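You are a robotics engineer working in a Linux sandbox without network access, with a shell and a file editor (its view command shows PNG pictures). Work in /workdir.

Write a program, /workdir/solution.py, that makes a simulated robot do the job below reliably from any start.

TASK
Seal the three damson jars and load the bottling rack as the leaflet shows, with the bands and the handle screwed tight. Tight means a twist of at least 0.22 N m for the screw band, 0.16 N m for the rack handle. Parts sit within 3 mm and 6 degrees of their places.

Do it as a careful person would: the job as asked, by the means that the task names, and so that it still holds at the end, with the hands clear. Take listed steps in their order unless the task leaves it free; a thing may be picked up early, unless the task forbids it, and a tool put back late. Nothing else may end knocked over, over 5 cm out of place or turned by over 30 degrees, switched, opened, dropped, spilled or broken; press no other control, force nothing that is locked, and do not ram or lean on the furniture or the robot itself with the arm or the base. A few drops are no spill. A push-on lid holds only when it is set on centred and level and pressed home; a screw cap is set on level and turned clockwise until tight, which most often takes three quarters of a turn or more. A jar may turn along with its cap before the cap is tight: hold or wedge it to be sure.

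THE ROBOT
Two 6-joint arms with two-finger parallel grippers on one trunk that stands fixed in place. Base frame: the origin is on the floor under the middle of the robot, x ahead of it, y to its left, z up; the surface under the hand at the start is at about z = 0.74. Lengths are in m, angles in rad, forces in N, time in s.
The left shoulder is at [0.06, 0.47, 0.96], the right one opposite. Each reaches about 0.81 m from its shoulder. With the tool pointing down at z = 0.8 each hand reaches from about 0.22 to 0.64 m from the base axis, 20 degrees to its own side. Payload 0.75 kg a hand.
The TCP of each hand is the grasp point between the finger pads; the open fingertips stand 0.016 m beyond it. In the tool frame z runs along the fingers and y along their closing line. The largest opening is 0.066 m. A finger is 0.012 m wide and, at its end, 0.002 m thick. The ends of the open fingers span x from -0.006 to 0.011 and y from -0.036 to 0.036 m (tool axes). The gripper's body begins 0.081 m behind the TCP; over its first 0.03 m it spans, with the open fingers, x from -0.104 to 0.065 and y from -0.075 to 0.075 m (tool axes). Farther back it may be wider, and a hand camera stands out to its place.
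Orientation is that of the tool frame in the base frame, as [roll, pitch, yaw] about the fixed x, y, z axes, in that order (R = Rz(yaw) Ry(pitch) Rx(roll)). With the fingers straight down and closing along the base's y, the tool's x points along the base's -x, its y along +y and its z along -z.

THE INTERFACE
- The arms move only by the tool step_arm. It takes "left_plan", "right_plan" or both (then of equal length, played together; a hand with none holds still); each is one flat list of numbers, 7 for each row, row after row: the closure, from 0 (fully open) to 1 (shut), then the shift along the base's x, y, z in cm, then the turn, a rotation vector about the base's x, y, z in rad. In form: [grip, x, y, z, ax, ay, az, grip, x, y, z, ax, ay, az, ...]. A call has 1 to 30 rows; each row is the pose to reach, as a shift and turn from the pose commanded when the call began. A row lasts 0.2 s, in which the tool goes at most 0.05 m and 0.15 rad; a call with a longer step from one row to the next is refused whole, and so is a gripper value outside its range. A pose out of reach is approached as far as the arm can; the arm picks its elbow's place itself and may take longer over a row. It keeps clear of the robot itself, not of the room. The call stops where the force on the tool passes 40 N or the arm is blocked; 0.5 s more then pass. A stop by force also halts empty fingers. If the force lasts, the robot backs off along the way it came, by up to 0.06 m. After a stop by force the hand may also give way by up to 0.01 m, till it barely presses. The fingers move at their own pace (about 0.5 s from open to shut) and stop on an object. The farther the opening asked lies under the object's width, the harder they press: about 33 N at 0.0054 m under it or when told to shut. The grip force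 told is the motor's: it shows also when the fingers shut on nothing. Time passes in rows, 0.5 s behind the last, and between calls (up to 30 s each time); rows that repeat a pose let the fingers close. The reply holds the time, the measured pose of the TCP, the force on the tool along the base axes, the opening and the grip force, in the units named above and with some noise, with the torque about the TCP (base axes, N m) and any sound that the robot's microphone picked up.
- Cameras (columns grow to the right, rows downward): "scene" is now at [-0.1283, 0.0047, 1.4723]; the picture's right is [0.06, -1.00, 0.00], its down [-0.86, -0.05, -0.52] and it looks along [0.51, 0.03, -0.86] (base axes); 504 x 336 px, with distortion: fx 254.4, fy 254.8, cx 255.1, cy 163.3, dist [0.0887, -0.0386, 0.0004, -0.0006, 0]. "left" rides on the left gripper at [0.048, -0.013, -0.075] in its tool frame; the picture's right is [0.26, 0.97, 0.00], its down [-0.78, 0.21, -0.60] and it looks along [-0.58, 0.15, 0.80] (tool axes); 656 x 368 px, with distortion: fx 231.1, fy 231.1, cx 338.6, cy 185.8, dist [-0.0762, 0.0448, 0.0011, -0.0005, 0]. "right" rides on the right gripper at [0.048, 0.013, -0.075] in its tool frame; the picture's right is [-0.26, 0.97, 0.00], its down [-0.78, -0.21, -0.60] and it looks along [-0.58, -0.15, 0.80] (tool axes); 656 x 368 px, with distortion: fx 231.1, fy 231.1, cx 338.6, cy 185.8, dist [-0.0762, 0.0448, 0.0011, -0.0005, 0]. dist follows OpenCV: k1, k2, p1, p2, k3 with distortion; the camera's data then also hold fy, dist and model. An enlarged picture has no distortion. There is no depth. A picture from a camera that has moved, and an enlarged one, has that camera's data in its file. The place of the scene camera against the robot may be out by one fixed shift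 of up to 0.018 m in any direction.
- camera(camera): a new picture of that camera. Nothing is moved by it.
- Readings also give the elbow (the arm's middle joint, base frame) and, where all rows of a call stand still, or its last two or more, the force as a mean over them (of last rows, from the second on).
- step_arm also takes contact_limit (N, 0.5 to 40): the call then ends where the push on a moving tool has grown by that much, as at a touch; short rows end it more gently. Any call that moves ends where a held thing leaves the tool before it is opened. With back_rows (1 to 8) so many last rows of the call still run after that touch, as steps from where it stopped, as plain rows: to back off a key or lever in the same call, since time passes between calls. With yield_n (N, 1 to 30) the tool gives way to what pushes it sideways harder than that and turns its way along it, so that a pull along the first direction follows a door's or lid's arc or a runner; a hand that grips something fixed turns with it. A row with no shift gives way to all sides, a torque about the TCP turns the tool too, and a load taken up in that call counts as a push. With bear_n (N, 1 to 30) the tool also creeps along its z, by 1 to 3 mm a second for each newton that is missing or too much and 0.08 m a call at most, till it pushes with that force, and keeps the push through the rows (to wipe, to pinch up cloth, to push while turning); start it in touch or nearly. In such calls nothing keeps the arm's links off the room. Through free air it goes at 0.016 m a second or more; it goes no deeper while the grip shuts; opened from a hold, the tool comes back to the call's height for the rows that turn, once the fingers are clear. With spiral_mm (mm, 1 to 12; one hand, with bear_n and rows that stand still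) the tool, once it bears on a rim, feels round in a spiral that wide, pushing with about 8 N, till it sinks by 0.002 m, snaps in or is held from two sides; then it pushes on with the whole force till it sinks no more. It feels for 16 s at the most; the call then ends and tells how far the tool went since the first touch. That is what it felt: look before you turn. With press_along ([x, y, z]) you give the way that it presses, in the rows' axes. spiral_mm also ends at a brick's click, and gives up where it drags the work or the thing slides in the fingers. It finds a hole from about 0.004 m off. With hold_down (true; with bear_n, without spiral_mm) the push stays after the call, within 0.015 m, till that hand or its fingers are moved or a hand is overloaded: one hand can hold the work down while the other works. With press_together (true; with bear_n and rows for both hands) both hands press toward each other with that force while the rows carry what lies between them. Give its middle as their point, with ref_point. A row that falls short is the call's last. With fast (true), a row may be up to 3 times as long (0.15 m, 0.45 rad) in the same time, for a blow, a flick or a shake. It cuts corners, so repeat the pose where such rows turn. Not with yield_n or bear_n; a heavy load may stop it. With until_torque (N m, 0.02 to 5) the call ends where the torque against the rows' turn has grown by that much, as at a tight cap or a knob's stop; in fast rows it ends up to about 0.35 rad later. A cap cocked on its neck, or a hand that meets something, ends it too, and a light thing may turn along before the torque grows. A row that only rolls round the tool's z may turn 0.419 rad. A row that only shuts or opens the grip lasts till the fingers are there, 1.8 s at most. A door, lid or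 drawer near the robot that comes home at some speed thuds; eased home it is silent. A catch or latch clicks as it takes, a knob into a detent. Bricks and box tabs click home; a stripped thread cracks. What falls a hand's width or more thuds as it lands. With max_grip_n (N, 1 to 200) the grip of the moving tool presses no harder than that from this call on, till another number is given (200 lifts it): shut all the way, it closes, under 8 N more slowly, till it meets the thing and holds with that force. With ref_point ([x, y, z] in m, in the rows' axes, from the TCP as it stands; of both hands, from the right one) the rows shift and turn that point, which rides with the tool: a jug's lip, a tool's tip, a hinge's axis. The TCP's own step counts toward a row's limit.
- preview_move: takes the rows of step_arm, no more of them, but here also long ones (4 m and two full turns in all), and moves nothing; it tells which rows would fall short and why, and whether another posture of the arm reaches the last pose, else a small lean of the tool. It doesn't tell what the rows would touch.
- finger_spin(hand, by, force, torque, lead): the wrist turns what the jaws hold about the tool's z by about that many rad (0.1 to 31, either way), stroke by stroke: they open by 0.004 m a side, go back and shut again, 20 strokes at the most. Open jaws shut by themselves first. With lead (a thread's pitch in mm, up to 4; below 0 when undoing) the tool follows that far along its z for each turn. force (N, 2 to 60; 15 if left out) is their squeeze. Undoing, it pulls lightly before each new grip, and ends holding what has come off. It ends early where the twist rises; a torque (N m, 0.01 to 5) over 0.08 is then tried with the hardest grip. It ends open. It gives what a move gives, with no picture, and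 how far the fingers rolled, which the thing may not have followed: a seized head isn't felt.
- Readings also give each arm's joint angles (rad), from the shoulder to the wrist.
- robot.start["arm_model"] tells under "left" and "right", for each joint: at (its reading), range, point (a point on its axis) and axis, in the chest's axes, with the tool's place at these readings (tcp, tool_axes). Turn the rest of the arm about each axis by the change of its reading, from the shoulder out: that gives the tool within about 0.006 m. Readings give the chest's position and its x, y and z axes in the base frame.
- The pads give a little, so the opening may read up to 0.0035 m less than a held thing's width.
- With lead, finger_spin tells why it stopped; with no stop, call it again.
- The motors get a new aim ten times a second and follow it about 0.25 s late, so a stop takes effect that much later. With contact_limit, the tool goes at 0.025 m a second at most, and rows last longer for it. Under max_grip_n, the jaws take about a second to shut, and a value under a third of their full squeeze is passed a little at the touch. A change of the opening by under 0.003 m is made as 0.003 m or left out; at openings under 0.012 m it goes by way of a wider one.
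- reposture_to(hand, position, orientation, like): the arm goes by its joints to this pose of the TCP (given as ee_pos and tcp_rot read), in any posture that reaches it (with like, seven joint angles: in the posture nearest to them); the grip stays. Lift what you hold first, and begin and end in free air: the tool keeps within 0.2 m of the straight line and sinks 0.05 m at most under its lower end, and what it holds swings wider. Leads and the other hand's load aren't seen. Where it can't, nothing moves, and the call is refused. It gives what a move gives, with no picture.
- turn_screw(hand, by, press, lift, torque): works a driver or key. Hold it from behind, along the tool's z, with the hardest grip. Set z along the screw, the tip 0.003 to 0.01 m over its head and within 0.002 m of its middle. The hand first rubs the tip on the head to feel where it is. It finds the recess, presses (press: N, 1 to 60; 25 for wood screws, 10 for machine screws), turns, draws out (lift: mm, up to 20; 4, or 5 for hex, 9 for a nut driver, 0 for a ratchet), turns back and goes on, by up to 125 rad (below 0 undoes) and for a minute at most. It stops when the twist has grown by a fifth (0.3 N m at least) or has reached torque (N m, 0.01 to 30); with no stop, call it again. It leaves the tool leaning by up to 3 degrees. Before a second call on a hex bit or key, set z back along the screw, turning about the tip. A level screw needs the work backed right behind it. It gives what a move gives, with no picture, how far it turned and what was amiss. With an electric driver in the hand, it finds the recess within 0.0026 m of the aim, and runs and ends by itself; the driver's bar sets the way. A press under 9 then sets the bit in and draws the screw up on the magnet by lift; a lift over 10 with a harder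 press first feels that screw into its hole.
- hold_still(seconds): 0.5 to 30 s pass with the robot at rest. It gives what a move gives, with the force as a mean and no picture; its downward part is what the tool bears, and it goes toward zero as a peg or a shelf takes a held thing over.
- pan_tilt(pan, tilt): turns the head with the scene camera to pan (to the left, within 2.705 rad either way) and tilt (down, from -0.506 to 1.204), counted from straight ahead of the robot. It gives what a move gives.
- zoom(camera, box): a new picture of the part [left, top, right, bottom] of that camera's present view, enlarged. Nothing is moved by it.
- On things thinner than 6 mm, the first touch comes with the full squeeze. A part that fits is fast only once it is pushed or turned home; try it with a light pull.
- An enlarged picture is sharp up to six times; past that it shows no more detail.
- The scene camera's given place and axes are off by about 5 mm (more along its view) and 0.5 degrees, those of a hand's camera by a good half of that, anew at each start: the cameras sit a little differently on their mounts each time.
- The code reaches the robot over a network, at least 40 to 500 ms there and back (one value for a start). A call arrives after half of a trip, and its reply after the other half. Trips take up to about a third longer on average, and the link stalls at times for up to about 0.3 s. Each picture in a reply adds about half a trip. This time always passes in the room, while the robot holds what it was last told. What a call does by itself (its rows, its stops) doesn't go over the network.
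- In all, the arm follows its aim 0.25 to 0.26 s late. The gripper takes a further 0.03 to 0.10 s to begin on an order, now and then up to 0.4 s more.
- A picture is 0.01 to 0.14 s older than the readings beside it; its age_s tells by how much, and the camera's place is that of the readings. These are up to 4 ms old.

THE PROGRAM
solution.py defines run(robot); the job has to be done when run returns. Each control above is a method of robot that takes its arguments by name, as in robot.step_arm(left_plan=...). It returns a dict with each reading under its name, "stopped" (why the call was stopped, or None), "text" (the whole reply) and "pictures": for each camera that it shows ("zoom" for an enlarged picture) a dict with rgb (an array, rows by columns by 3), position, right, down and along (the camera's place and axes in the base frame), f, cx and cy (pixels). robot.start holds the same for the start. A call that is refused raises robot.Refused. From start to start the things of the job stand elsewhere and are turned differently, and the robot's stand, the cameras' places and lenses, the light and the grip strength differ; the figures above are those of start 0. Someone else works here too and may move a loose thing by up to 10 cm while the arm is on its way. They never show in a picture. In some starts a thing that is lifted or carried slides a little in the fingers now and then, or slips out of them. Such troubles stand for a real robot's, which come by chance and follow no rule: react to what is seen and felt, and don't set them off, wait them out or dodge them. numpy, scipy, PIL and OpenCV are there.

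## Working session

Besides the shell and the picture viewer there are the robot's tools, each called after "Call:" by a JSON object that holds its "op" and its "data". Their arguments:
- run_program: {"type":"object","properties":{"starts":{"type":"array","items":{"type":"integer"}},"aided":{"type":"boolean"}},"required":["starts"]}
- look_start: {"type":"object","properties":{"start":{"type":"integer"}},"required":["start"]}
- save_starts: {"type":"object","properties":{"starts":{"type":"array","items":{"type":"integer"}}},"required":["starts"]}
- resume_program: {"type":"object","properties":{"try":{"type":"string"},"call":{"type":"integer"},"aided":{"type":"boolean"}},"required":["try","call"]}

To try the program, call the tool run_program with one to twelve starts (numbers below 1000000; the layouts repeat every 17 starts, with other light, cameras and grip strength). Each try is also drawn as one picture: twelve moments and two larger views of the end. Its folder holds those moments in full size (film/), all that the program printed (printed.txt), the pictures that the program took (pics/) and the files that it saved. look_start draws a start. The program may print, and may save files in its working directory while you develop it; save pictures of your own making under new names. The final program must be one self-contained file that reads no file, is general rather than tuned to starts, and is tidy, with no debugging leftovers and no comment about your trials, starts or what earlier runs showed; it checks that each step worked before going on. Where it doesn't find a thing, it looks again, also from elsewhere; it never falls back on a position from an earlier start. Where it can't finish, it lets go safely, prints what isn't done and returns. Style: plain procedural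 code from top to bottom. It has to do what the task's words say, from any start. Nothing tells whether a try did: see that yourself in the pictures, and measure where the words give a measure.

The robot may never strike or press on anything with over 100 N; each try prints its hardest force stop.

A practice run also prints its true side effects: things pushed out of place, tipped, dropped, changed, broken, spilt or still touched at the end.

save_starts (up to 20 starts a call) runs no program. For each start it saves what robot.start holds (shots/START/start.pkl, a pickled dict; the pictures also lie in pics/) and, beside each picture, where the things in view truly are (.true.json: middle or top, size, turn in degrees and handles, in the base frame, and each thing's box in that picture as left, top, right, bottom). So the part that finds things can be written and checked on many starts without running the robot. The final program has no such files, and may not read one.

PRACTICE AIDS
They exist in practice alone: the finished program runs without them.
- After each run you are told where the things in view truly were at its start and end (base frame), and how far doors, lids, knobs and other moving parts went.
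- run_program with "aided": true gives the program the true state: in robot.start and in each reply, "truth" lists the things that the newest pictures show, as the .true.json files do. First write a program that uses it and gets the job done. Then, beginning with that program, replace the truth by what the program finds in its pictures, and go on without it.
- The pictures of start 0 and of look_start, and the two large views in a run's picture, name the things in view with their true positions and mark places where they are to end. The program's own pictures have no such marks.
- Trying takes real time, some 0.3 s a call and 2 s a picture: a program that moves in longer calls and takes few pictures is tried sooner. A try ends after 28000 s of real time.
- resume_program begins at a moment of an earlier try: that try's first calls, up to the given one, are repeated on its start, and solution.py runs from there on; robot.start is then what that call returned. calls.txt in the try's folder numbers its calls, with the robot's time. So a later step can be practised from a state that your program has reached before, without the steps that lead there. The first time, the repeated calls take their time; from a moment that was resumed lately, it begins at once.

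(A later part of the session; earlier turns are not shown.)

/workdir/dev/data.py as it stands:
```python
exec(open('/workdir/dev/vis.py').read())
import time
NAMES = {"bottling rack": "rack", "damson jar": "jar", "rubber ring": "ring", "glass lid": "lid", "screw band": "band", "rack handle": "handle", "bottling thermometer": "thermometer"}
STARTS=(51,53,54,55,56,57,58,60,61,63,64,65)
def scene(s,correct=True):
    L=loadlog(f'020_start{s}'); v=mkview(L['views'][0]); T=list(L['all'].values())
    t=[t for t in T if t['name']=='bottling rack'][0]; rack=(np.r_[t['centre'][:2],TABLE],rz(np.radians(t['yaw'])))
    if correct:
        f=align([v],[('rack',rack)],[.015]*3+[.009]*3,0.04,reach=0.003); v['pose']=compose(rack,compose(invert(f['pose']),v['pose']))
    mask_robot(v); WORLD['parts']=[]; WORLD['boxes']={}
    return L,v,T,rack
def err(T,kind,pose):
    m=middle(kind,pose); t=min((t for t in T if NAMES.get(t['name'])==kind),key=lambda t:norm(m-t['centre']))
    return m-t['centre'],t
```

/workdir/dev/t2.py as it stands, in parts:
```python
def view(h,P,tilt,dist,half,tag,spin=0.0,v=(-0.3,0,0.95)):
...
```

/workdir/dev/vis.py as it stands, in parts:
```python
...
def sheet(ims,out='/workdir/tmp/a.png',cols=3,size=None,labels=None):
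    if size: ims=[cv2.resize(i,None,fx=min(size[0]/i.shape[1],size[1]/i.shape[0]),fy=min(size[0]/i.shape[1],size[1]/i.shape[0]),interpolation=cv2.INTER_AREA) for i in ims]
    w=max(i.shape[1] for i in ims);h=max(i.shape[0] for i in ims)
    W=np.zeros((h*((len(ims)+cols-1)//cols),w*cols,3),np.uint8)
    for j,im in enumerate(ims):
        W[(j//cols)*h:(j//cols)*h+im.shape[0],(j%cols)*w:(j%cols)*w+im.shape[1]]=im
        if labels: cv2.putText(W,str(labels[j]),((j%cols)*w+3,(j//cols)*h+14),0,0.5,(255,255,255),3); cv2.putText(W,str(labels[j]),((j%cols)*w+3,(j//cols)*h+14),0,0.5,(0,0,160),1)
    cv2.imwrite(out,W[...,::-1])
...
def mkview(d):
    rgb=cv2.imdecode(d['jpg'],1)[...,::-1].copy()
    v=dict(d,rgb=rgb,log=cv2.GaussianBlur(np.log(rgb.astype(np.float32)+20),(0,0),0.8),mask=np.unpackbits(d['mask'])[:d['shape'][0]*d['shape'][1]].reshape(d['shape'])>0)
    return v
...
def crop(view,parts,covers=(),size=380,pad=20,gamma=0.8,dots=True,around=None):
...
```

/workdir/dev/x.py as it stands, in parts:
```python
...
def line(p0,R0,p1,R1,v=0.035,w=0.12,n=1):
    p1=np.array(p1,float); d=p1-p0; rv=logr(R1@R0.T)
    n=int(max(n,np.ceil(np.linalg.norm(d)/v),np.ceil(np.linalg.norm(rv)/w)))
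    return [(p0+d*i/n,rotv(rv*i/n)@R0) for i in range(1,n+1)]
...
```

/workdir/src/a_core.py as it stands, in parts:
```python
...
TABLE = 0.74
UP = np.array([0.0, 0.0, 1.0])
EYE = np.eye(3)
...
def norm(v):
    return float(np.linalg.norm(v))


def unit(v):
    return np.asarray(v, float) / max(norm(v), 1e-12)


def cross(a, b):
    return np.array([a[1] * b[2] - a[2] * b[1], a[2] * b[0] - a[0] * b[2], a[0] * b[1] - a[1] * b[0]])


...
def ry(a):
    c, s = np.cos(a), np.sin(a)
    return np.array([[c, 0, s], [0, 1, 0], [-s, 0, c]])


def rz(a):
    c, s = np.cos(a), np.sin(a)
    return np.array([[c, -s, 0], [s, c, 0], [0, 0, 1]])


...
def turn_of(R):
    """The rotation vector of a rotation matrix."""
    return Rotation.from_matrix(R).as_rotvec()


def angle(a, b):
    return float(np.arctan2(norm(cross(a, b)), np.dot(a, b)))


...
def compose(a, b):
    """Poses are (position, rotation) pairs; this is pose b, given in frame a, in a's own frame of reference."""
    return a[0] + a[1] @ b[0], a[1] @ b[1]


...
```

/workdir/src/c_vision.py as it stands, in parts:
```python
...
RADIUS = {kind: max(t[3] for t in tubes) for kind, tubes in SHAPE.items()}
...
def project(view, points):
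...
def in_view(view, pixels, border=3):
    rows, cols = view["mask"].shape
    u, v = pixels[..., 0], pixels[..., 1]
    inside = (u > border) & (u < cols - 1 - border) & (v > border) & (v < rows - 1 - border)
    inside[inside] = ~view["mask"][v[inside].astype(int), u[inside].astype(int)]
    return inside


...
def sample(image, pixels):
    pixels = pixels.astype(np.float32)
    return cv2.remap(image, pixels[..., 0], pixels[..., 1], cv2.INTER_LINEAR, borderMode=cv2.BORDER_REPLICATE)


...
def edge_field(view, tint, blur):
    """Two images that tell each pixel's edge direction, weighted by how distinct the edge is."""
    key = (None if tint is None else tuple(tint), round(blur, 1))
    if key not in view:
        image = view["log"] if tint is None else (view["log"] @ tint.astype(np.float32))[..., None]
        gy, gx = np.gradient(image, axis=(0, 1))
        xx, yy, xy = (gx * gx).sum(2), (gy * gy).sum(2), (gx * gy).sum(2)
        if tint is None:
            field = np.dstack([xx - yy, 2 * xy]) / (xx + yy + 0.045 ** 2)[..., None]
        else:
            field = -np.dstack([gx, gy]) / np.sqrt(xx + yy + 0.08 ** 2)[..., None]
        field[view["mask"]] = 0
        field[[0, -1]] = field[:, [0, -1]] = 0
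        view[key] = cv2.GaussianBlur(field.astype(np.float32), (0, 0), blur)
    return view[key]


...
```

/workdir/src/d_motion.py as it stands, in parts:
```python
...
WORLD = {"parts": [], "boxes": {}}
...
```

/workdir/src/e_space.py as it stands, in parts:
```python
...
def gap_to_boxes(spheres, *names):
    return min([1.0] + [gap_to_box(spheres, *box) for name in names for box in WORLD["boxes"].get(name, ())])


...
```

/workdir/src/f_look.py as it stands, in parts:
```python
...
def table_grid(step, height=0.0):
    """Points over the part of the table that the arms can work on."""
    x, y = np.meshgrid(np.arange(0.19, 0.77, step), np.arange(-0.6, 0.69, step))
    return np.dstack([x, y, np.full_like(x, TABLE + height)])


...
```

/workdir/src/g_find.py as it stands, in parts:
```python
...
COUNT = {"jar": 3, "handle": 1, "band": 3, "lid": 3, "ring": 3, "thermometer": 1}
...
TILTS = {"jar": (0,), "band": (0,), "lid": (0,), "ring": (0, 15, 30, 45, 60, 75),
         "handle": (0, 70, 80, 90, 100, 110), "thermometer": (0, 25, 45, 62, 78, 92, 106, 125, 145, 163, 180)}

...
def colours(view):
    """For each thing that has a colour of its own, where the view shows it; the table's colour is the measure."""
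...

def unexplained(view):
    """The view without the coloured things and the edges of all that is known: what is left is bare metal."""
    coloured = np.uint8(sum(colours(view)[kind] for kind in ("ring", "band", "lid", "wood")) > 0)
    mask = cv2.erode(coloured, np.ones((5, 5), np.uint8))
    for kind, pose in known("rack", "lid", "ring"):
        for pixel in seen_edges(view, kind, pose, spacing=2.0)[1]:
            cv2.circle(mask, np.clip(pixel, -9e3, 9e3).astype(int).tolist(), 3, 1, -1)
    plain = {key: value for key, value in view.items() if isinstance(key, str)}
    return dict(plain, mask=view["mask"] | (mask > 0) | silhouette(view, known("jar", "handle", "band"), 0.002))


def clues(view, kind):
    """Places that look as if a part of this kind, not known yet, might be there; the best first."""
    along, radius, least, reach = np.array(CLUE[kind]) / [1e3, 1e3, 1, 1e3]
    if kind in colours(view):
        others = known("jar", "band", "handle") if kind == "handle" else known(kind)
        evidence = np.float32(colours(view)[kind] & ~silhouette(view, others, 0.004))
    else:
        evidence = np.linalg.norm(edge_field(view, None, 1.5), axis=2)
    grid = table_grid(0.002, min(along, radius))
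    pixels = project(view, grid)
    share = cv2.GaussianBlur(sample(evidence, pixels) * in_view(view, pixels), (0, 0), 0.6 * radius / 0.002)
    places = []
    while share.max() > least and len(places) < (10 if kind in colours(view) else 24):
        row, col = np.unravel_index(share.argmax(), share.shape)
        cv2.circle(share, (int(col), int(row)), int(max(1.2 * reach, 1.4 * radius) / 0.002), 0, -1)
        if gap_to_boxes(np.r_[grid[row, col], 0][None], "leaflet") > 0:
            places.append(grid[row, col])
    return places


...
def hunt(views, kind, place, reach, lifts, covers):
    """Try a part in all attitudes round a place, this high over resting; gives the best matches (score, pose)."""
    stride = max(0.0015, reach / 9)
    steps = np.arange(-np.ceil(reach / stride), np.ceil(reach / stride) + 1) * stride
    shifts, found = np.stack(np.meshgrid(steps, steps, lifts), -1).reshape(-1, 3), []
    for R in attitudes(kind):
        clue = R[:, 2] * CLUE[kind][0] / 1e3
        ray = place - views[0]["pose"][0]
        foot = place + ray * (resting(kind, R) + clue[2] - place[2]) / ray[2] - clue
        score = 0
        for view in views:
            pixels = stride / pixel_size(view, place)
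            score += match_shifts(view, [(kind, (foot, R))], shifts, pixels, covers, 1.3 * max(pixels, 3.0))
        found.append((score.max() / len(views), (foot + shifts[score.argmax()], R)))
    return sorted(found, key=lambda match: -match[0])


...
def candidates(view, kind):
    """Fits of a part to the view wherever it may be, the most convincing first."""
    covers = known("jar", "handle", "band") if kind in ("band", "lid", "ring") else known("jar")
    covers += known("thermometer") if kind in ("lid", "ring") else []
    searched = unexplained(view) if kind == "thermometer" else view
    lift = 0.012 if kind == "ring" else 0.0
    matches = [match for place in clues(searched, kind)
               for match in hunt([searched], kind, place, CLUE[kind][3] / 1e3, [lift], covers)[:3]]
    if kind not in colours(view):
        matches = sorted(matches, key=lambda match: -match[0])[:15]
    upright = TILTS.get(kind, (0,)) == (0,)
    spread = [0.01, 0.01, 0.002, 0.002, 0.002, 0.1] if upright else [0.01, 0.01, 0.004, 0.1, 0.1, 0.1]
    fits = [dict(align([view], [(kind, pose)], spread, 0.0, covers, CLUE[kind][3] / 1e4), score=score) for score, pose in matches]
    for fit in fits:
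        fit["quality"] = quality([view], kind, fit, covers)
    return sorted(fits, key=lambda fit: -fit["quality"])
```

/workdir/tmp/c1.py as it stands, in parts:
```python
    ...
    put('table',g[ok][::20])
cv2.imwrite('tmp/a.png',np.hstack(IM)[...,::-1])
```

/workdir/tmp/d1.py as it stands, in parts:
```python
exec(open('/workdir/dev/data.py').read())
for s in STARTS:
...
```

```bash
cd /workdir && rm -f .gitignore; mv src/g_plan.py src/h_plan.py; mv src/h_hands.py src/i_hands.py; mkdir -p bak; cp -r src bak/01; ls src
cat > tmp/d2.py <<'E'
exec(open('/workdir/dev/data.py').read())
np.set_printoptions(legacy='1.25')
for s in STARTS[int(sys.argv[1])::2]:
    L,v,T,rack=scene(s); WORLD['parts']=[dict(kind='rack',pose=rack)]; out=f"{s} L{s%17}"
    t=[t for t in T if t['name']=='leaflet'][0]; WORLD['boxes']['leaflet']=[((np.array(t['centre']),rz(np.radians(t['yaw']))),np.array(t['size'])/2+[0,.0,.01])]
    for kind in COUNT:
        t0=time.time(); F=candidates(v,kind); got=[]; out+=f"\n  {kind} {time.time()-t0:.0f}s"
        for f in F:
            if all(norm(f['centre']-g['centre'])>RADIUS[kind] for g in got) and len(got)<COUNT[kind]+1:
                got.append(f); e,t=err(T,kind,f['pose']); out+=f" | {f['quality']:.2f} e{norm(e)*1e3:.0f}"+(f" t{np.degrees(angle(f['pose'][1][:,2],UP)):.0f}/{t['tilt']}" if len(TILTS[kind])>1 else '')
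                if len(got)<=COUNT[kind] and f['quality']>.4: WORLD['parts'].append(dict(kind=kind,pose=f['pose']))
    print(out.replace('\n  band',' BAND').replace('\n  handle',' HANDLE').replace('\n  lid',' LID').replace('\n  jar',' JAR').replace('\n  thermometer',' TH'),flush=True)
E
export OMP_NUM_THREADS=1; (python3 tmp/d2.py 0 > tmp/o0 2>&1 & python3 tmp/d2.py 1 > tmp/o1 2>&1; wait); cat tmp/o0 tmp/o1
```

```text
a_core.py
c_vision.py
d_motion.py
e_space.py
f_look.py
g_find.py
h_plan.py
i_hands.py
51 L0 JAR 1s | 0.69 e3 | 0.56 e6 | 0.56 e4 HANDLE 2s | 0.79 e3 t88/88 | 0.46 e16 t70/88 BAND 0s | 0.54 e5 | 0.46 e4 | 0.45 e5 LID 1s | 0.84 e7 | 0.80 e3 | 0.70 e2
  ring 1s | 1.00 e4 t1/0 | 1.00 e5 t1/0 | 0.97 e1 t1/0 | 0.25 e43 t74/0 TH 6s | 0.57 e178 t35/71 | 0.54 e272 t37/71
54 L3 JAR 1s | 0.66 e4 | 0.49 e4 | 0.45 e7 | 0.08 e419 HANDLE 2s | 0.81 e4 t88/88 | 0.53 e31 t109/88 BAND 0s | 0.76 e12 | 0.66 e9 | 0.61 e7 LID 1s | 0.83 e3 | 0.83 e4 | 0.77 e2
  ring 1s | 0.96 e2 t1/0 | 0.91 e3 t1/0 | 0.91 e6 t0/0 | 0.31 e26 t45/0 TH 7s | 0.61 e31 t43/180 | 0.60 e152 t25/180
56 L5 JAR 1s | 0.69 e3 | 0.69 e7 | 0.68 e6 HANDLE 1s | 0.48 e6 t90/88 | 0.43 e17 t79/88 BAND 0s | 0.76 e15 | 0.73 e14 | 0.69 e11 LID 1s | 0.87 e4 | 0.87 e3 | 0.86 e2
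  ring 1s | 0.99 e2 t1/0 | 0.99 e5 t1/0 | 0.99 e3 t60/120 | 0.25 e23 t38/0 TH 7s | 0.56 e294 t32/78 | 0.53 e403 t35/78
58 L7 JAR 0s | 0.68 e4 | 0.54 e4 | 0.41 e5 | 0.34 e30 HANDLE 2s | 0.85 e5 t88/88 | 0.67 e500 t92/88 BAND 0s | 0.77 e13 | 0.66 e11 | 0.61 e6 LID 1s | 0.92 e3 | 0.83 e8 | 0.81 e8
  ring 1s | 0.96 e2 t1/0 | 0.95 e3 t1/0 | 0.91 e2 t1/0 | 0.29 e30 t52/0 TH 7s | 0.67 e255 t40/92 | 0.57 e159 t45/92
61 L10 JAR 1s | 0.62 e4 | 0.60 e4 | 0.54 e5 | 0.28 e36 HANDLE 1s | 0.74 e3 t92/88 BAND 0s | 0.75 e17 | 0.74 e13 | 0.70 e13 LID 1s | 0.95 e4 | 0.92 e3 | 0.92 e4
  ring 1s | 1.00 e2 t1/0 | 1.00 e2 t1/0 | 0.99 e5 t1/0 | 0.32 e32 t62/0 TH 7s | 0.62 e251 t41/92 | 0.56 e61 t92/92
Traceback (most recent call last):
  File "/workdir/tmp/d2.py", line 5, in <module>
    t=[t for t in T if t['name']=='leaflet'][0]; WORLD['boxes']['leaflet']=[((np.array(t['centre']),rz(np.radians(t['yaw']))),np.array(t['size'])/2+[0,.0,.01])]
      ~~~~~~~~~~~~~~~~~~~~~~~~~~~~~~~~~~~~~~^^^
IndexError: list index out of range
53 L2 JAR 1s | 0.65 e4 | 0.62 e7 | 0.52 e6 | 0.33 e27 HANDLE 1s | 0.56 e1 t91/88 BAND 0s | 0.71 e16 | 0.56 e6 | 0.50 e15 LID 1s | 0.83 e5 | 0.82 e4 | 0.81 e5 | 0.00 e57
  ring 1s | 1.00 e4 t1/0 | 0.99 e3 t0/0 | 0.99 e1 t1/0 | 0.25 e29 t43/0 TH 7s | 0.78 e28 t144/180 | 0.55 e257 t40/180
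55 L4 JAR 0s | 0.69 e3 | 0.57 e8 | 0.39 e5 | 0.15 e74 HANDLE 1s | 0.62 e20 t91/97 | 0.55 e15 t71/97 BAND 0s | 0.66 e15 | 0.57 e10 | 0.55 e13 LID 1s | 0.92 e2 | 0.88 e4 | 0.76 e4
  ring 1s | 0.98 e2 t1/0 | 0.96 e1 t1/0 | 0.69 e2 t1/0 | 0.33 e39 t64/0 TH 6s | 0.31 e223 t49/78 | 0.25 e245 t67/78
57 L6 JAR 1s | 0.57 e4 | 0.56 e3 | 0.56 e5 | 0.25 e33 HANDLE 2s | 0.79 e9 t78/78 | 0.48 e13 t69/78 BAND 0s | 0.76 e14 | 0.73 e13 | 0.68 e10 LID 1s | 0.90 e1 | 0.88 e3 | 0.88 e2
  ring 1s | 1.00 e2 t1/0 | 1.00 e3 t0/0 | 0.94 e1 t5/5 | 0.30 e42 t46/0 TH 7s | 0.61 e282 t39/95 | 0.59 e258 t32/95
60 L9 JAR 1s | 0.73 e6 | 0.61 e6 | 0.41 e2 HANDLE 1s | 0.88 e5 t89/88 | 0.43 e36 t69/88 BAND 0s | 0.64 e6 | 0.60 e8 | 0.51 e11 LID 1s | 0.92 e4 | 0.91 e2 | 0.90 e3
  ring 1s | 1.00 e5 t1/0 | 0.99 e2 t1/0 | 0.94 e19 t92/12 | 0.93 e11 t12/12 TH 6s | 0.66 e28 t143/163 | 0.63 e439 t42/163
63 L12 JAR 0s | 0.66 e5 | 0.61 e1 | 0.60 e1 HANDLE 1s | 0.61 e21 t91/91 | 0.47 e10 t97/91 BAND 0s | 0.58 e12 | 0.54 e11 | 0.41 e9 LID 0s | 0.94 e1 | 0.90 e4 | 0.84 e1 | 0.01 e52
  ring 1s | 0.99 e4 t1/0 | 0.96 e4 t1/0 | 0.67 e6 t0/0 | 0.31 e25 t41/0 TH 7s | 0.62 e369 t35/65 | 0.56 e258 t50/65
65 L14 JAR 1s | 0.69 e6 | 0.59 e5 | 0.39 e5 | 0.24 e29 HANDLE 2s | 0.59 e2 t90/89 | 0.51 e36 t70/89 BAND 0s | 0.58 e11 | 0.56 e12 | 0.46 e11 LID 1s | 0.85 e4 | 0.85 e5 | 0.81 e3
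  ring 1s | 1.00 e7 t48/135 | 0.96 e2 t1/0 | 0.94 e2 t1/0 TH 6s | 0.62 e296 t38/180 | 0.51 e247 t42/180
```

```bash
cd /workdir && cat > tmp/d3.py <<'E'
exec(open('/workdir/dev/data.py').read())
ims=[];lab=[]
for s in (56,61):
    L,v,T,rack=scene(s); WORLD['parts']=[dict(kind='rack',pose=rack)]
    t=[t for t in T if t['name']=='leaflet'][0]; WORLD['boxes']['leaflet']=[((np.array(t['centre']),rz(np.radians(t['yaw']))),np.array(t['size'])/2+[0,.0,.01])]
    for kind in COUNT:
        F=candidates(v,kind); got=[]
        for f in F:
            if all(norm(f['centre']-g['centre'])>RADIUS[kind] for g in got) and len(got)<max(COUNT[kind],3):
                got.append(f); e,t=err(T,kind,f['pose'])
                if kind in('band','thermometer'): ims.append(crop(v,[(kind,f['pose'])],size=240)); lab.append(f"{f['quality']:.2f} {f['score']:.2f} {(e*1e3).round()}")
                if len(got)<=COUNT[kind] and f['quality']>.4 and kind!='thermometer': WORLD['parts'].append(dict(kind=kind,pose=f['pose']))
sheet(ims,cols=6,labels=lab)
u=unexplained(v); E=np.linalg.norm(edge_field(u,None,1.5),axis=2); im=np.dstack([np.clip(E*400,0,255).astype(np.uint8)]*3)
for p in clues(u,'thermometer'): cv2.circle(im,project(v,p).astype(int).tolist(),6,(0,0,255),-1)
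a=cv2.imread('tmp/a.png'); im=cv2.resize(im,None,fx=a.shape[1]/im.shape[1],fy=a.shape[1]/im.shape[1],interpolation=cv2.INTER_AREA); cv2.imwrite('tmp/a.png',np.vstack([a,im]))
E
python3 tmp/d3.py
```

```text
(no output)
```

View /workdir/tmp/a.png

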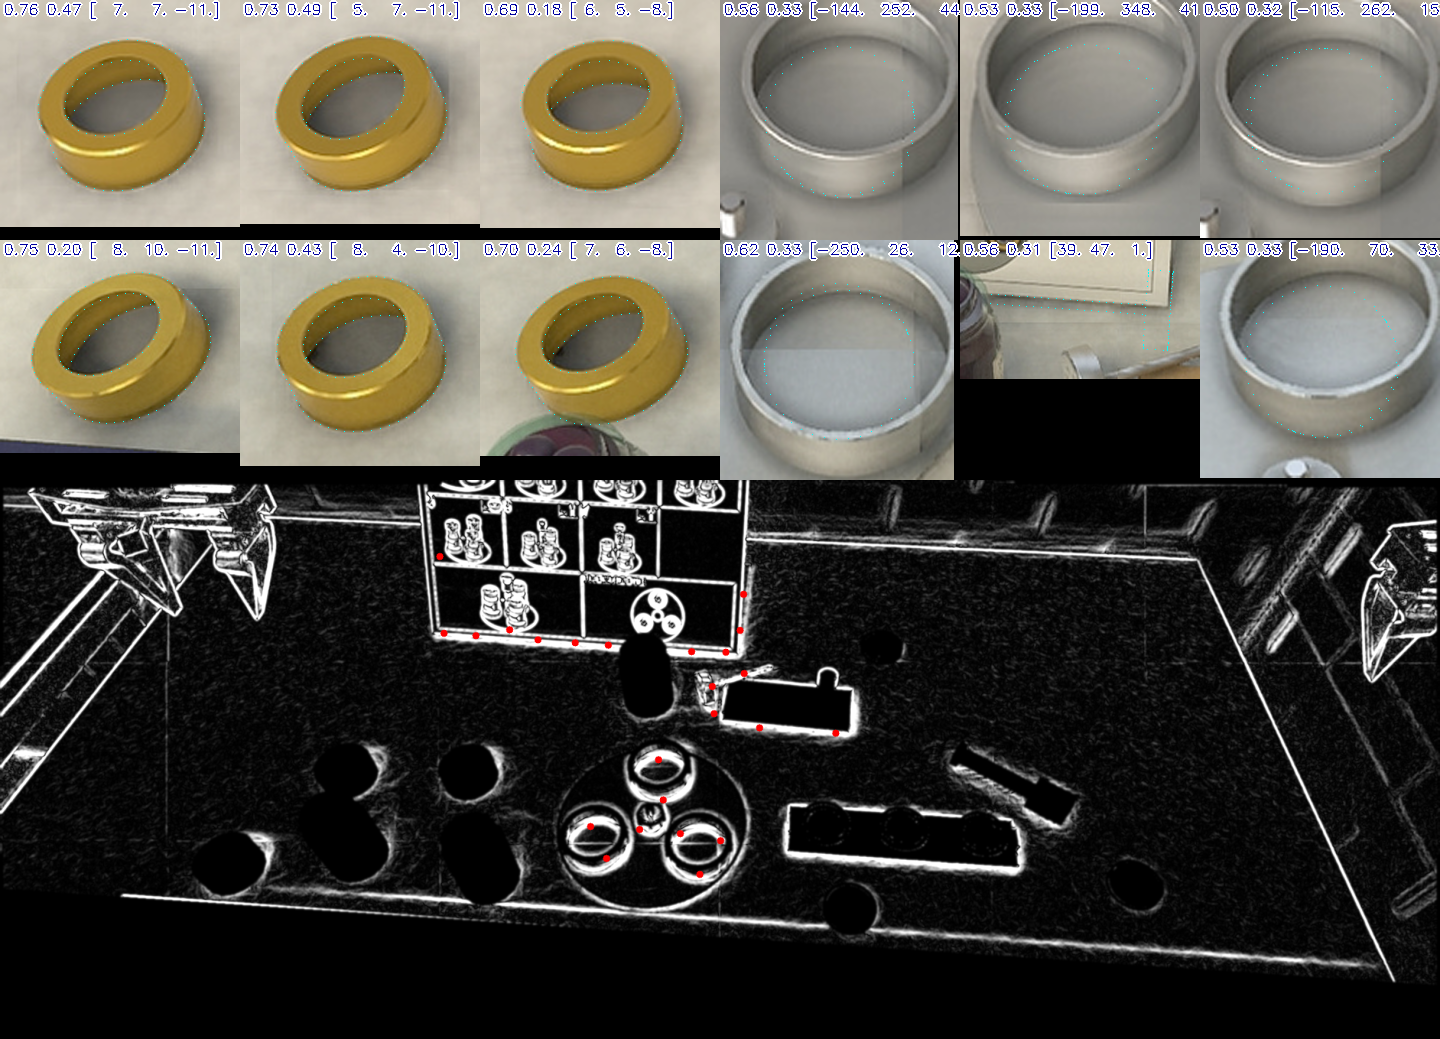

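```bash
cd /workdir && cat > tmp/d4.py <<'E'
exec(open('/workdir/dev/data.py').read())
# rectify leaflet plane / wood to measure them
ims=[]
for s in (55,63):
    L,v,T,rack=scene(s); t=[t for t in T if t['name']=='leaflet'][0]; print(t)
    c=np.array(t['centre']); R=rz(np.radians(t['yaw']+90))
    for lean in (30,):
        b=np.r_[c[:2],TABLE]-R[:,0]*t['size'][1]/2
        u,h=np.meshgrid(np.arange(.25,-.25,-.001),np.arange(.2,-.03,-.001)); up=R@ry(np.radians(lean))@UP
        ims.append(sample(v['rgb'],project(v,b+u[...,None]*R[:,1]+h[...,None]*up)))
for n in ('peg block','ring rest'):
    t=[t for t in T if t['name']==n][0]; print(t)
for s in (55,61):
  L,v,T,rack=scene(s)
  for d in L['views']:
    if d.get('tag')=='over' and d['hand']=='right':
        w=mkview(d); t=[t for t in T if t['name']=='peg block'][0]; c=np.array(t['centre'])
        if in_view(w,project(w,c[None]))[0]: ims.append(cv2.resize(w['rgb'],(500,280)))
sheet(ims[:4],cols=2)
E
python3 tmp/d4.py
```

```text
{'name': 'leaflet', 'centre': [0.702, 0.156, 0.873], 'size': [0.42, 0.193, 0.265], 'yaw': -93.0, 'tilt': 0, 'foot_top_z': [0.74, 1.005]}
{'name': 'leaflet', 'centre': [0.715, 0.08, 0.873], 'size': [0.42, 0.193, 0.265], 'yaw': -100.0, 'tilt': 0, 'foot_top_z': [0.74, 1.005]}
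{'name': 'peg block', 'centre': [0.52, -0.328, 0.775], 'size': [0.16, 0.06, 0.07], 'yaw': -93.0, 'tilt': 0, 'foot_top_z': [0.74, 0.81]}
{'name': 'ring rest', 'centre': [0.394, -0.352, 0.749], 'size': [0.25, 0.06, 0.018], 'yaw': -90.0, 'tilt': 0, 'foot_top_z': [0.74, 0.758]}
```

View /workdir/tmp/a.png

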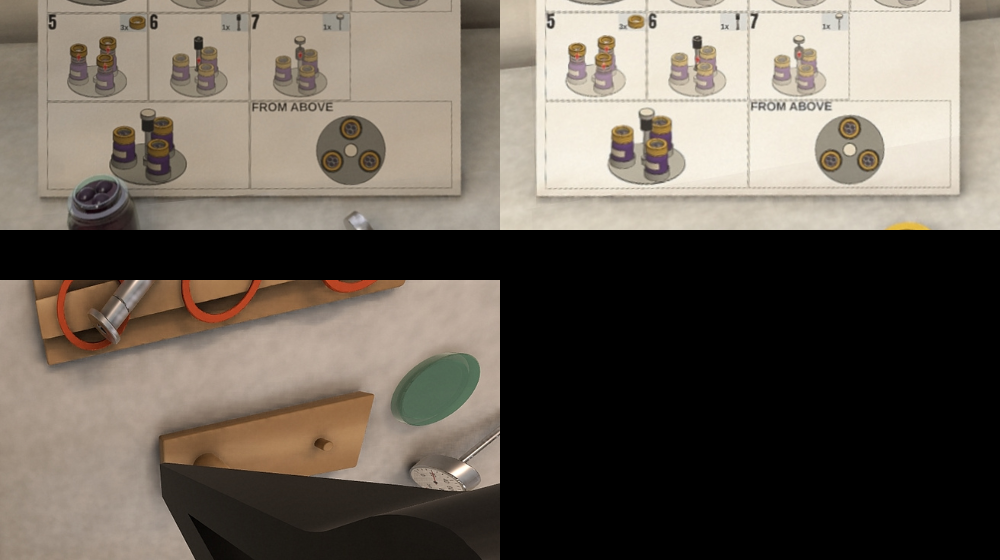

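```bash
cd /workdir && python3 - <<'E'
s=open('src/c_vision.py').read()
s=s.replace('''        if tint is None:
            field = np.dstack([xx - yy, 2 * xy]) / (xx + yy + 0.045 ** 2)[..., None]
''','''        if tint is None:
            shading = sum(np.square(cv2.GaussianBlur(g, (0, 0), 3)).sum(2) for g in (gx, gy))
            field = np.dstack([xx - yy, 2 * xy]) / (xx + yy + 3 * shading + 0.04 ** 2)[..., None]
''')
open('src/c_vision.py','w').write(s)
s=open('src/g_find.py').read()
s=s.replace('''def unexplained(view):''','''def lattice(x, y, z):
    return np.stack(np.meshgrid(x, y, z), -1).reshape(-1, 3) / 1e3


def scan(view, evidence, on, off, yaws, ahead=0.0):
    """The place and turn on the table where a thing's points `on` see most evidence and `off` least, and how well."""
    points, weights = np.vstack([on, off]), np.r_[np.full(len(on), 1 / len(on)), np.full(len(off), -1 / len(off))]
    places = table_grid(0.01).reshape(-1, 3) + [ahead, 0, 0]
    for blur in (6, 2):
        image, tried = cv2.GaussianBlur(np.float32(evidence & ~view["mask"]), (0, 0), blur), []
        for yaw in yaws:
            scores = sample(image, project(view, places[:, None] + points @ rz(yaw).T)) @ weights
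            tried.append((scores.max(), yaw, places[scores.argmax()]))
        score, yaw, place = max(tried, key=lambda trial: trial[0])
        places = place + lattice(np.arange(-14, 15, 2), np.arange(-14, 15, 2), 0)
        yaws = yaw + np.radians(np.arange(-8, 8.1, 1))
    return (place, rz(yaw)), score


def boxes(pose, *spans):
    """Boxes (pose and half size) from their corners in mm in a thing's frame."""
    return [(compose(pose, (np.add(low, high) / 2e3, EYE)), np.subtract(high, low) / 2e3) for low, high in spans]


def mask_leaflet(view):
    """Mask the leaflet, whose drawings look like parts."""
    for (p, R), half in WORLD["boxes"].get("leaflet", ())[:1]:
        face = p + (half + 0.004) * lattice(-1e3, [-1e3, 1e3], np.linspace(-1e3, 1e3, 9)) @ R.T
        face = face[(face - view["pose"][0]) @ view["pose"][1][:, 2] > 0.02]
        if len(face):
            hull = cv2.convexHull(np.clip(project(view, face), -9e3, 9e3).astype(np.int32))
            view["mask"] |= cv2.fillConvexPoly(np.zeros(view["mask"].shape, np.uint8), hull, 1) > 0


def find_leaflet(view):
    """The leaflet leans back from its lower edge and is known by its printed frames."""
    lean, across = ry(np.radians(28)), np.linspace(-190, 190, 14)
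    on = np.vstack([lattice(0, across, [8, 99]), lattice(0, [-206, 0, 206], [25, 50, 75, 125])])
    off = np.vstack([lattice(0, across, -14), lattice(0, [-226, -180, -30, 30, 180, 226], [30, 55])])
    edges = np.linalg.norm(edge_field(view, None, 1.0), axis=2) > 0.2
    pose, score = scan(view, edges, on @ lean.T, off @ lean.T, np.radians(np.arange(-24, 25, 3)), 0.25)
    print("leaflet", round(score, 2), pose[0], np.degrees(turn_of(pose[1])[2]))
    if score > 0.3:
        WORLD["boxes"]["leaflet"] = boxes((pose[0], pose[1] @ lean), ((-2, -212, 0), (12, 212, 300))) \\
            + boxes(pose, ((60, -212, 0), (200, 212, 110)))


def find_stands(view):
    """The wooden rest of the rings, and the wooden block with its peg and its socket."""
    wood = colours(view)["wood"] | colours(view)["ring"]
    for name, half, tops, spans in (
            ("ring rest", 125, np.zeros((0, 3)), (((-125, -30, 0), (125, 30, 10)), ((-125, -12, 0), (125, 12, 18)))),
            ("peg block", 80, lattice(50, [-5, 5], [55, 68]),
             (((-80, -30, 0), (80, 30, 14)), ((39, -11, 0), (61, 11, 70)), ((-50, -5, 0), (-40, 5, 28))))):
        along = np.linspace(4 - half, half - 4, 10)
        on = np.vstack([lattice(along, [-26, 26], 8), lattice([4 - half, half - 4], [-9, 9], 10), tops])
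        off = np.vstack([lattice(along, [-37, 37], 6), lattice([-half - 6, half + 6], [-20, 0, 20], 6)])
        pose, score = scan(view, wood, on, off, np.radians(np.arange(0, 360 if len(tops) else 180, 10)))
        print(name, round(score, 2), pose[0], np.degrees(turn_of(pose[1])[2]))
        if score > 0.35:
            WORLD["boxes"][name] = boxes(pose, *spans)
            corners = project(view, pose[0] + lattice([-half - 6, half + 6], [-36, 36], [0, 18]) @ pose[1].T)
            wood = cv2.fillConvexPoly(np.uint8(wood), cv2.convexHull(corners.astype(np.int32)), 0) > 0


def unexplained(view):''')
s=s.replace('''        if gap_to_boxes(np.r_[grid[row, col], 0][None], "leaflet") > 0:
            places.append(grid[row, col])
''','''        places.append(grid[row, col])
''')
open('src/g_find.py','w').write(s)
E
cat > tmp/d5.py <<'E'
exec(open('/workdir/dev/data.py').read())
ims=[]
def drawbox(im,v,pose,half):
    C=np.array([[x,y,z] for x in(-1,1) for y in(-1,1) for z in(-1,1)]); p=project(v,pose[0]+(C*half)@pose[1].T)
    for i in range(8):
        for j in range(i):
            if (C[i]!=C[j]).sum()==1: cv2.line(im,p[i].round().astype(int).tolist(),p[j].round().astype(int).tolist(),(0,0,255),1)
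for s in STARTS:
    L,v,T,rack=scene(s); t0=time.time(); find_leaflet(v); mask_leaflet(v); find_stands(v)
    print('    truth',s,[(t['centre'][0]-(.0965 if t['name']=='leaflet' else 0),t['centre'][1],t['yaw']) for n in('leaflet','ring rest','peg block') for t in T if t['name']==n],round(time.time()-t0))
    im=v['rgb'].copy()
    for B in WORLD['boxes'].values():
        for b in B: drawbox(im,v,*b)
    c=project(v,(WORLD['boxes']['peg block'][0][0][0]+WORLD['boxes']['ring rest'][0][0][0])/2).astype(int); ims.append(im[max(0,c[1]-170):c[1]+150,c[0]-230:c[0]+230])
sheet(ims[:8],cols=4)
E
python3 tmp/d5.py | tr '\n' ' ' | sed 's/leaflet/\nL/g; s/  */ /g'
```

```text
L 0.74 [0.66 0.13 0.74] 0.0 ring rest 0.86 [ 0.44 -0.31 0.74] 92.00000000000003 peg block 0.67 [ 0.54 -0.25 0.74] -90.00000000000003 truth 51 [(0.6635, 0.129, -89.0), (0.443, -0.304, -88.0), (0.535, -0.25, -90.0)] 2 
L 0.64 [0.72 0.06 0.74] 0.0 ring rest 0.8 [ 0.5 -0.23 0.74] 89.0 peg block 0.62 [ 0.58 -0.2 0.74] -91.99999999999997 truth 53 [(0.7125, 0.068, -89.0), (0.498, -0.226, -90.0), (0.585, -0.2, -90.0)] 1 
L 0.65 [0.76 0.15 0.74] 12.000000000000002 ring rest 0.86 [ 0.51 -0.2 0.74] 98.99999999999999 peg block 0.6 [ 0.63 -0.15 0.74] -90.00000000000003 truth 54 [(0.7535, 0.173, -77.0), (0.513, -0.197, -81.0), (0.635, -0.15, -90.0)] 2 
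L 0.62 [0.61 0.16 0.74] -3.0000000000000004 ring rest 0.87 [ 0.35 -0.14 0.74] 87.99999999999999 peg block 0.74 [ 0.49 -0.1 0.74] -90.00000000000003 truth 55 [(0.6054999999999999, 0.156, -93.0), (0.354, -0.136, -92.0), (0.485, -0.1, -90.0)] 2 
L 0.72 [0.72 0.06 0.74] -5.0 ring rest 0.91 [ 0.46 -0.25 0.74] 98.00000000000001 peg block 0.58 [ 0.59 -0.15 0.74] -91.00000000000001 truth 56 [(0.7145, 0.053, -94.0), (0.462, -0.245, -82.0), (0.586, -0.15, -89.0)] 1 
L 0.7 [0.7 0.08 0.74] -2.0000000000000004 ring rest 0.92 [ 0.42 -0.25 0.74] 89.99999999999999 peg block 0.6 [ 0.54 -0.2 0.74] -100.0 truth 57 [(0.6985, 0.082, -91.0), (0.425, -0.25, -90.0), (0.543, -0.199, -105.0)] 1 
L 0.66 [0.7 0.24 0.74] 2.0000000000000004 ring rest 0.91 [ 0.44 -0.14 0.74] 94.0 peg block 0.62 [ 0.59 -0.15 0.74] -96.99999999999997 truth 58 [(0.6995, 0.249, -86.0), (0.435, -0.134, -87.0), (0.585, -0.15, -90.0)] 2 
L 0.74 [0.73 0.02 0.74] 3.0000000000000004 ring rest 0.81 [ 0.48 -0.32 0.74] 92.00000000000003 peg block 0.61 [ 0.58 -0.25 0.74] -90.00000000000003 truth 60 [(0.7314999999999999, 0.027, -86.0), (0.484, -0.314, -88.0), (0.585, -0.249, -89.0)] 2 
L 0.61 [0.63 0.27 0.74] -2.0000000000000004 ring rest 0.96 [ 0.35 -0.14 0.74] 89.0 peg block 0.68 [ 0.54 -0.01 0.74] -94.00000000000001 truth 61 [(0.6255, 0.271, -91.0), (0.354, -0.136, -90.0), (0.534, -0.005, -93.0)] 1 
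L 0.71 [0.62 0.09 0.74] -9.999999999999998 ring rest 0.8 [ 0.39 -0.35 0.74] 89.99999999999999 peg block 0.66 [ 0.52 -0.33 0.74] -94.00000000000001 truth 63 [(0.6184999999999999, 0.08, -100.0), (0.394, -0.352, -90.0), (0.52, -0.328, -93.0)] 2 
L 0.73 [ 0.72 -0.03 0.74] -3.0000000000000004 ring rest 0.82 [ 0.47 -0.36 0.74] 78.00000000000001 peg block 0.61 [ 0.59 -0.3 0.74] -91.00000000000001 truth 64 [(0.466, -0.36, -102.0), (0.585, -0.3, -90.0)] 2 
L 0.65 [0.72 0.17 0.74] 0.0 ring rest 0.88 [ 0.46 -0.28 0.74] 87.00000000000001 peg block 0.61 [ 0.59 -0.2 0.74] -94.99999999999999 truth 65 [(0.7174999999999999, 0.163, -90.0), (0.462, -0.274, -93.0), (0.585, -0.2, -90.0)] 2 
```

View /workdir/tmp/a.png

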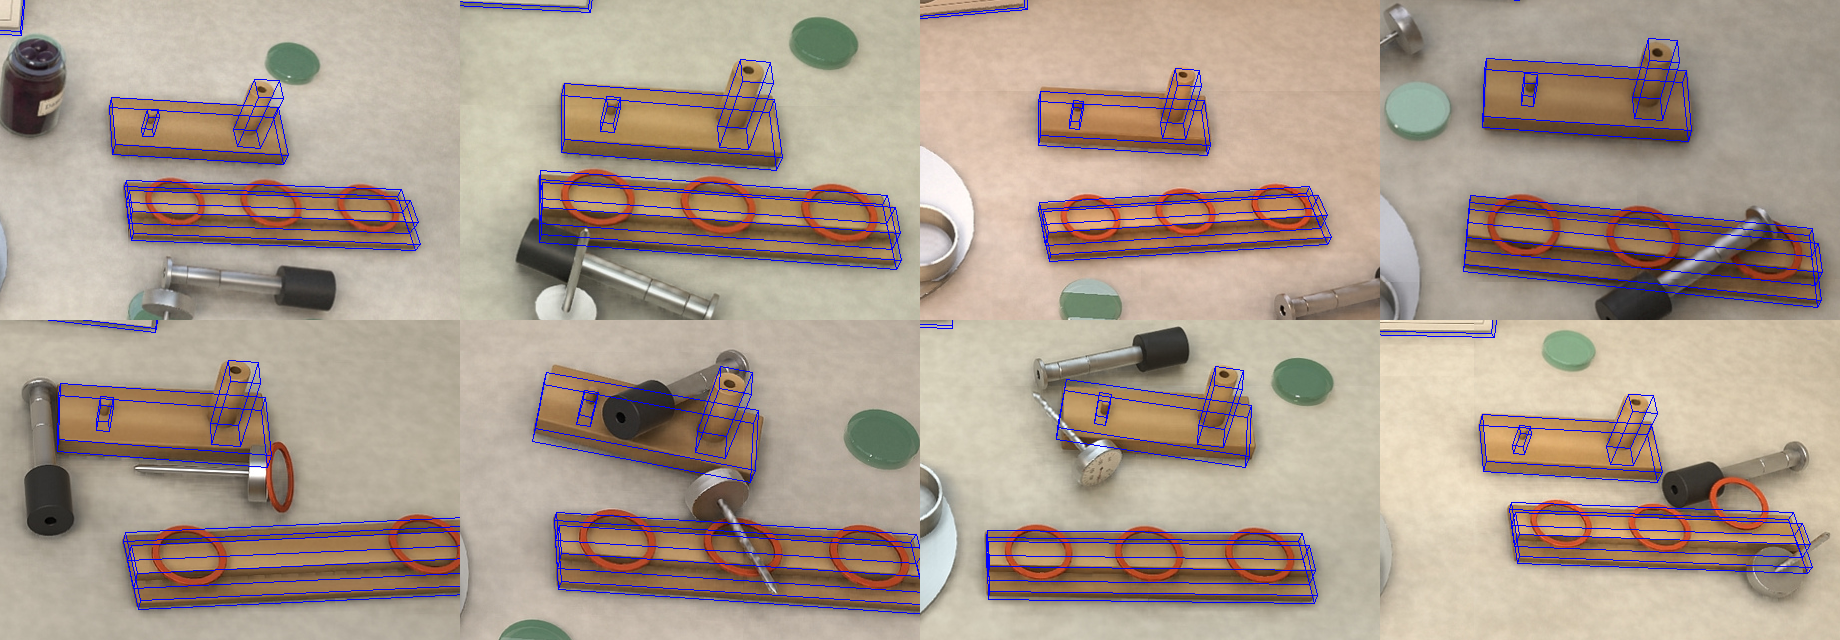

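```bash
cd /workdir && python3 - <<'E'
s=open('src/g_find.py').read()
a=s.index("def find_stands"); b=s.index("def unexplained")
s=s[:a]+'''def find_stands(view):
    """The wooden rest of the rings, and the wooden block with its peg and its socket."""
    wood = colours(view)["wood"] | colours(view)["ring"]
    for name, half, top, socket, others in (
            ("ring rest", 125, 10, np.zeros((0, 3)), [((-125, -12, 0), (125, 12, 18))]),
            ("peg block", 80, 20, lattice(50, [-5, 5], [55, 68]), [((39, -11, 0), (61, 11, 70)), ((-50, -5, 0), (-40, 5, 32))])):
        rims = [np.vstack([lattice(np.linspace(-half - out, half + out, 8), [-30 - out, 30 + out], [0, top]),
                           lattice([-half - out, half + out], [-10, 10], [0, top])]) for out in (-3, 4)]
        yaws = np.radians(np.arange(0, 360 if len(socket) else 180, 10))
        pose, score = scan(view, wood, np.vstack([rims[0], socket]), rims[1], yaws)
        if score > 0.25:
            WORLD["boxes"][name] = boxes(pose, ((-half, -30, 0), (half, 30, top)), *others)
            rim = project(view, pose[0] + rims[1] @ pose[1].T).astype(np.int32)
            wood = cv2.fillConvexPoly(np.uint8(wood), cv2.convexHull(rim), 0) > 0


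'''+s[b:]
s=s.replace('''    print("leaflet", round(score, 2), pose[0], np.degrees(turn_of(pose[1])[2]))\n''','')
s=s.replace('(0, 25, 45, 62, 78, 92, 106, 125, 145, 163, 180)','(0, 55, 67, 78, 92, 106, 125, 145, 163, 180)')
s=s.replace('''        found.append((score.max() / len(views), (foot + shifts[score.argmax()], R)))''','''        length = 0.4 + norm(cross(unit(ray), R[:, 2])) if kind == "thermometer" else 1
        found.append((length * score.max() / len(views), (foot + shifts[score.argmax()], R)))''')
s=s.replace("[0.01, 0.01, 0.002, 0.002, 0.002, 0.1] if upright else [0.01, 0.01, 0.004, 0.1, 0.1, 0.1]","[0.01, 0.01, 0.0003, 0.002, 0.002, 0.1] if upright else [0.01, 0.01, 0.001, 0.1, 0.1, 0.1]")
open('src/g_find.py','w').write(s)
E
cat > tmp/d6.py <<'E'
exec(open('/workdir/dev/data.py').read())
np.set_printoptions(legacy='1.25'); ims=[];lab=[]
for s in STARTS[int(sys.argv[1])::2]:
    L,v,T,rack=scene(s); WORLD['parts']=[dict(kind='rack',pose=rack)]; out=f"{s} L{s%17}"; find_leaflet(v); mask_leaflet(v); find_stands(v); out+=f" peg {np.degrees(turn_of(WORLD['boxes']['peg block'][0][0][1])[2])-[t for t in T if t['name']=='peg block'][0]['yaw']:.0f}"
    for kind in COUNT:
        t0=time.time(); F=candidates(v,kind); got=[]; out+=f" {kind[:4].upper()}"
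        for f in F:
            if all(norm(f['centre']-g['centre'])>RADIUS[kind] for g in got) and len(got)<COUNT[kind]+1+(kind=='thermometer'):
                got.append(f); e,t=err(T,kind,f['pose'])
                if kind in sys.argv[2]: out+=f" | {f['quality']:.2f} s{f['score']:.2f} e{norm(e)*1e3:.0f}"+(f" t{np.degrees(angle(f['pose'][1][:,2],UP)):.0f}/{t['tilt']}" if len(TILTS[kind])>1 else '')
                if len(got)<=COUNT[kind] and f['quality']>.35: WORLD['parts'].append(dict(kind=kind,pose=f['pose']))
                if kind=='thermometer' and len(got)==1: ims.append(crop(v,[(kind,f['pose'])],size=300,pad=30)); lab.append(s)
    print(out,flush=True)
sheet(ims,f'/workdir/tmp/p{sys.argv[1]}.png',6,labels=lab)
E
cat > tmp/par.sh <<'E'
export OMP_NUM_THREADS=1; f=$1; shift; (python3 $f 0 "$@" > tmp/o0 2>&1 & python3 $f 1 "$@" > tmp/o1 2>&1; wait); cat tmp/o0 tmp/o1
python3 -c "
import cv2,numpy as np
a,b=cv2.imread('tmp/p0.png'),cv2.imread('tmp/p1.png'); w=max(a.shape[1],b.shape[1]); cv2.imwrite('tmp/a.png',np.vstack([np.pad(x,((0,0),(0,w-x.shape[1]),(0,0))) for x in (a,b)]))"
E
sh tmp/par.sh tmp/d6.py handle,thermometer
```

```text
51 L0 peg -0 JAR HAND | 0.78 s0.20 e1 t88/88 | 0.43 s0.18 e22 t69/88 BAND LID RING THER | 0.74 s0.26 e4 t70/71 | 0.45 s0.16 e273 t55/71 | 0.44 s0.18 e104 t101/71
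54 L3 peg -0 JAR HAND | 0.82 s0.33 e1 t88/88 | 0.46 s0.16 e18 t100/88 BAND LID RING THER | 0.79 s0.20 e9 t175/180 | 0.61 s0.19 e497 t63/180 | 0.44 s0.17 e145 t125/180
56 L5 peg -0 JAR HAND | 0.49 s0.21 e3 t90/88 | 0.48 s0.13 e20 t71/88 BAND LID RING THER | 0.68 s0.25 e12 t75/78 | 0.41 s0.15 e328 t67/78 | 0.20 s0.21 e28 t92/78
58 L7 peg 1 JAR HAND | 0.83 s0.39 e2 t89/88 | 0.65 s0.09 e553 t88/88 BAND LID RING THER | 0.84 s0.25 e3 t94/92 | 0.47 s0.17 e238 t126/92 | 0.41 s0.18 e177 t93/92
61 L10 peg -0 JAR HAND | 0.71 s0.21 e2 t92/88 BAND LID RING THER | 0.76 s0.23 e1 t93/92 | 0.62 s0.21 e33 t122/92 | 0.34 s0.15 e138 t94/92
64 L13 peg 1 JAR HAND | 0.81 s0.24 e2 t90/88 | 0.58 s0.19 e32 t110/88 BAND LID RING THER | 0.69 s0.21 e2 t77/78 | 0.41 s0.18 e1015 t104/78 | 0.39 s0.17 e200 t93/78
53 L2 peg -1 JAR HAND | 0.72 s0.20 e2 t90/88 BAND LID RING THER | 0.74 s0.17 e15 t169/180 | 0.39 s0.14 e222 t76/180 | 0.36 s0.15 e162 t103/180
55 L4 peg -0 JAR HAND | 0.60 s0.21 e8 t90/97 | 0.53 s0.18 e16 t71/97 BAND LID RING THER | 0.76 s0.26 e1 t77/78 | 0.59 s0.26 e24 t56/78 | 0.49 s0.16 e229 t91/78
57 L6 peg -1 JAR HAND | 0.74 s0.19 e7 t80/78 | 0.50 s0.17 e15 t69/78 BAND LID RING THER | 0.80 s0.19 e4 t95/95 | 0.43 s0.14 e255 t54/95 | 0.42 s0.14 e29 t125/95
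60 L9 peg -0 JAR HAND | 0.81 s0.22 e3 t91/88 | 0.61 s0.26 e17 t81/88 BAND LID RING THER | 0.76 s0.23 e2 t162/163 | 0.45 s0.21 e55 t51/163 | 0.43 s0.15 e403 t91/163
63 L12 peg 1 JAR HAND | 0.58 s0.23 e16 t91/91 | 0.42 s0.13 e12 t79/91 BAND LID RING THER | 0.64 s0.19 e15 t69/65 | 0.28 s0.20 e1102 t102/65 | 0.16 s0.22 e1059 t70/65
65 L14 peg -6 JAR HAND | 0.58 s0.27 e3 t90/89 | 0.49 s0.20 e31 t70/89 BAND LID RING THER | 0.69 s0.14 e1 t179/180 | 0.40 s0.16 e292 t122/180 | 0.40 s0.14 e242 t122/180
```

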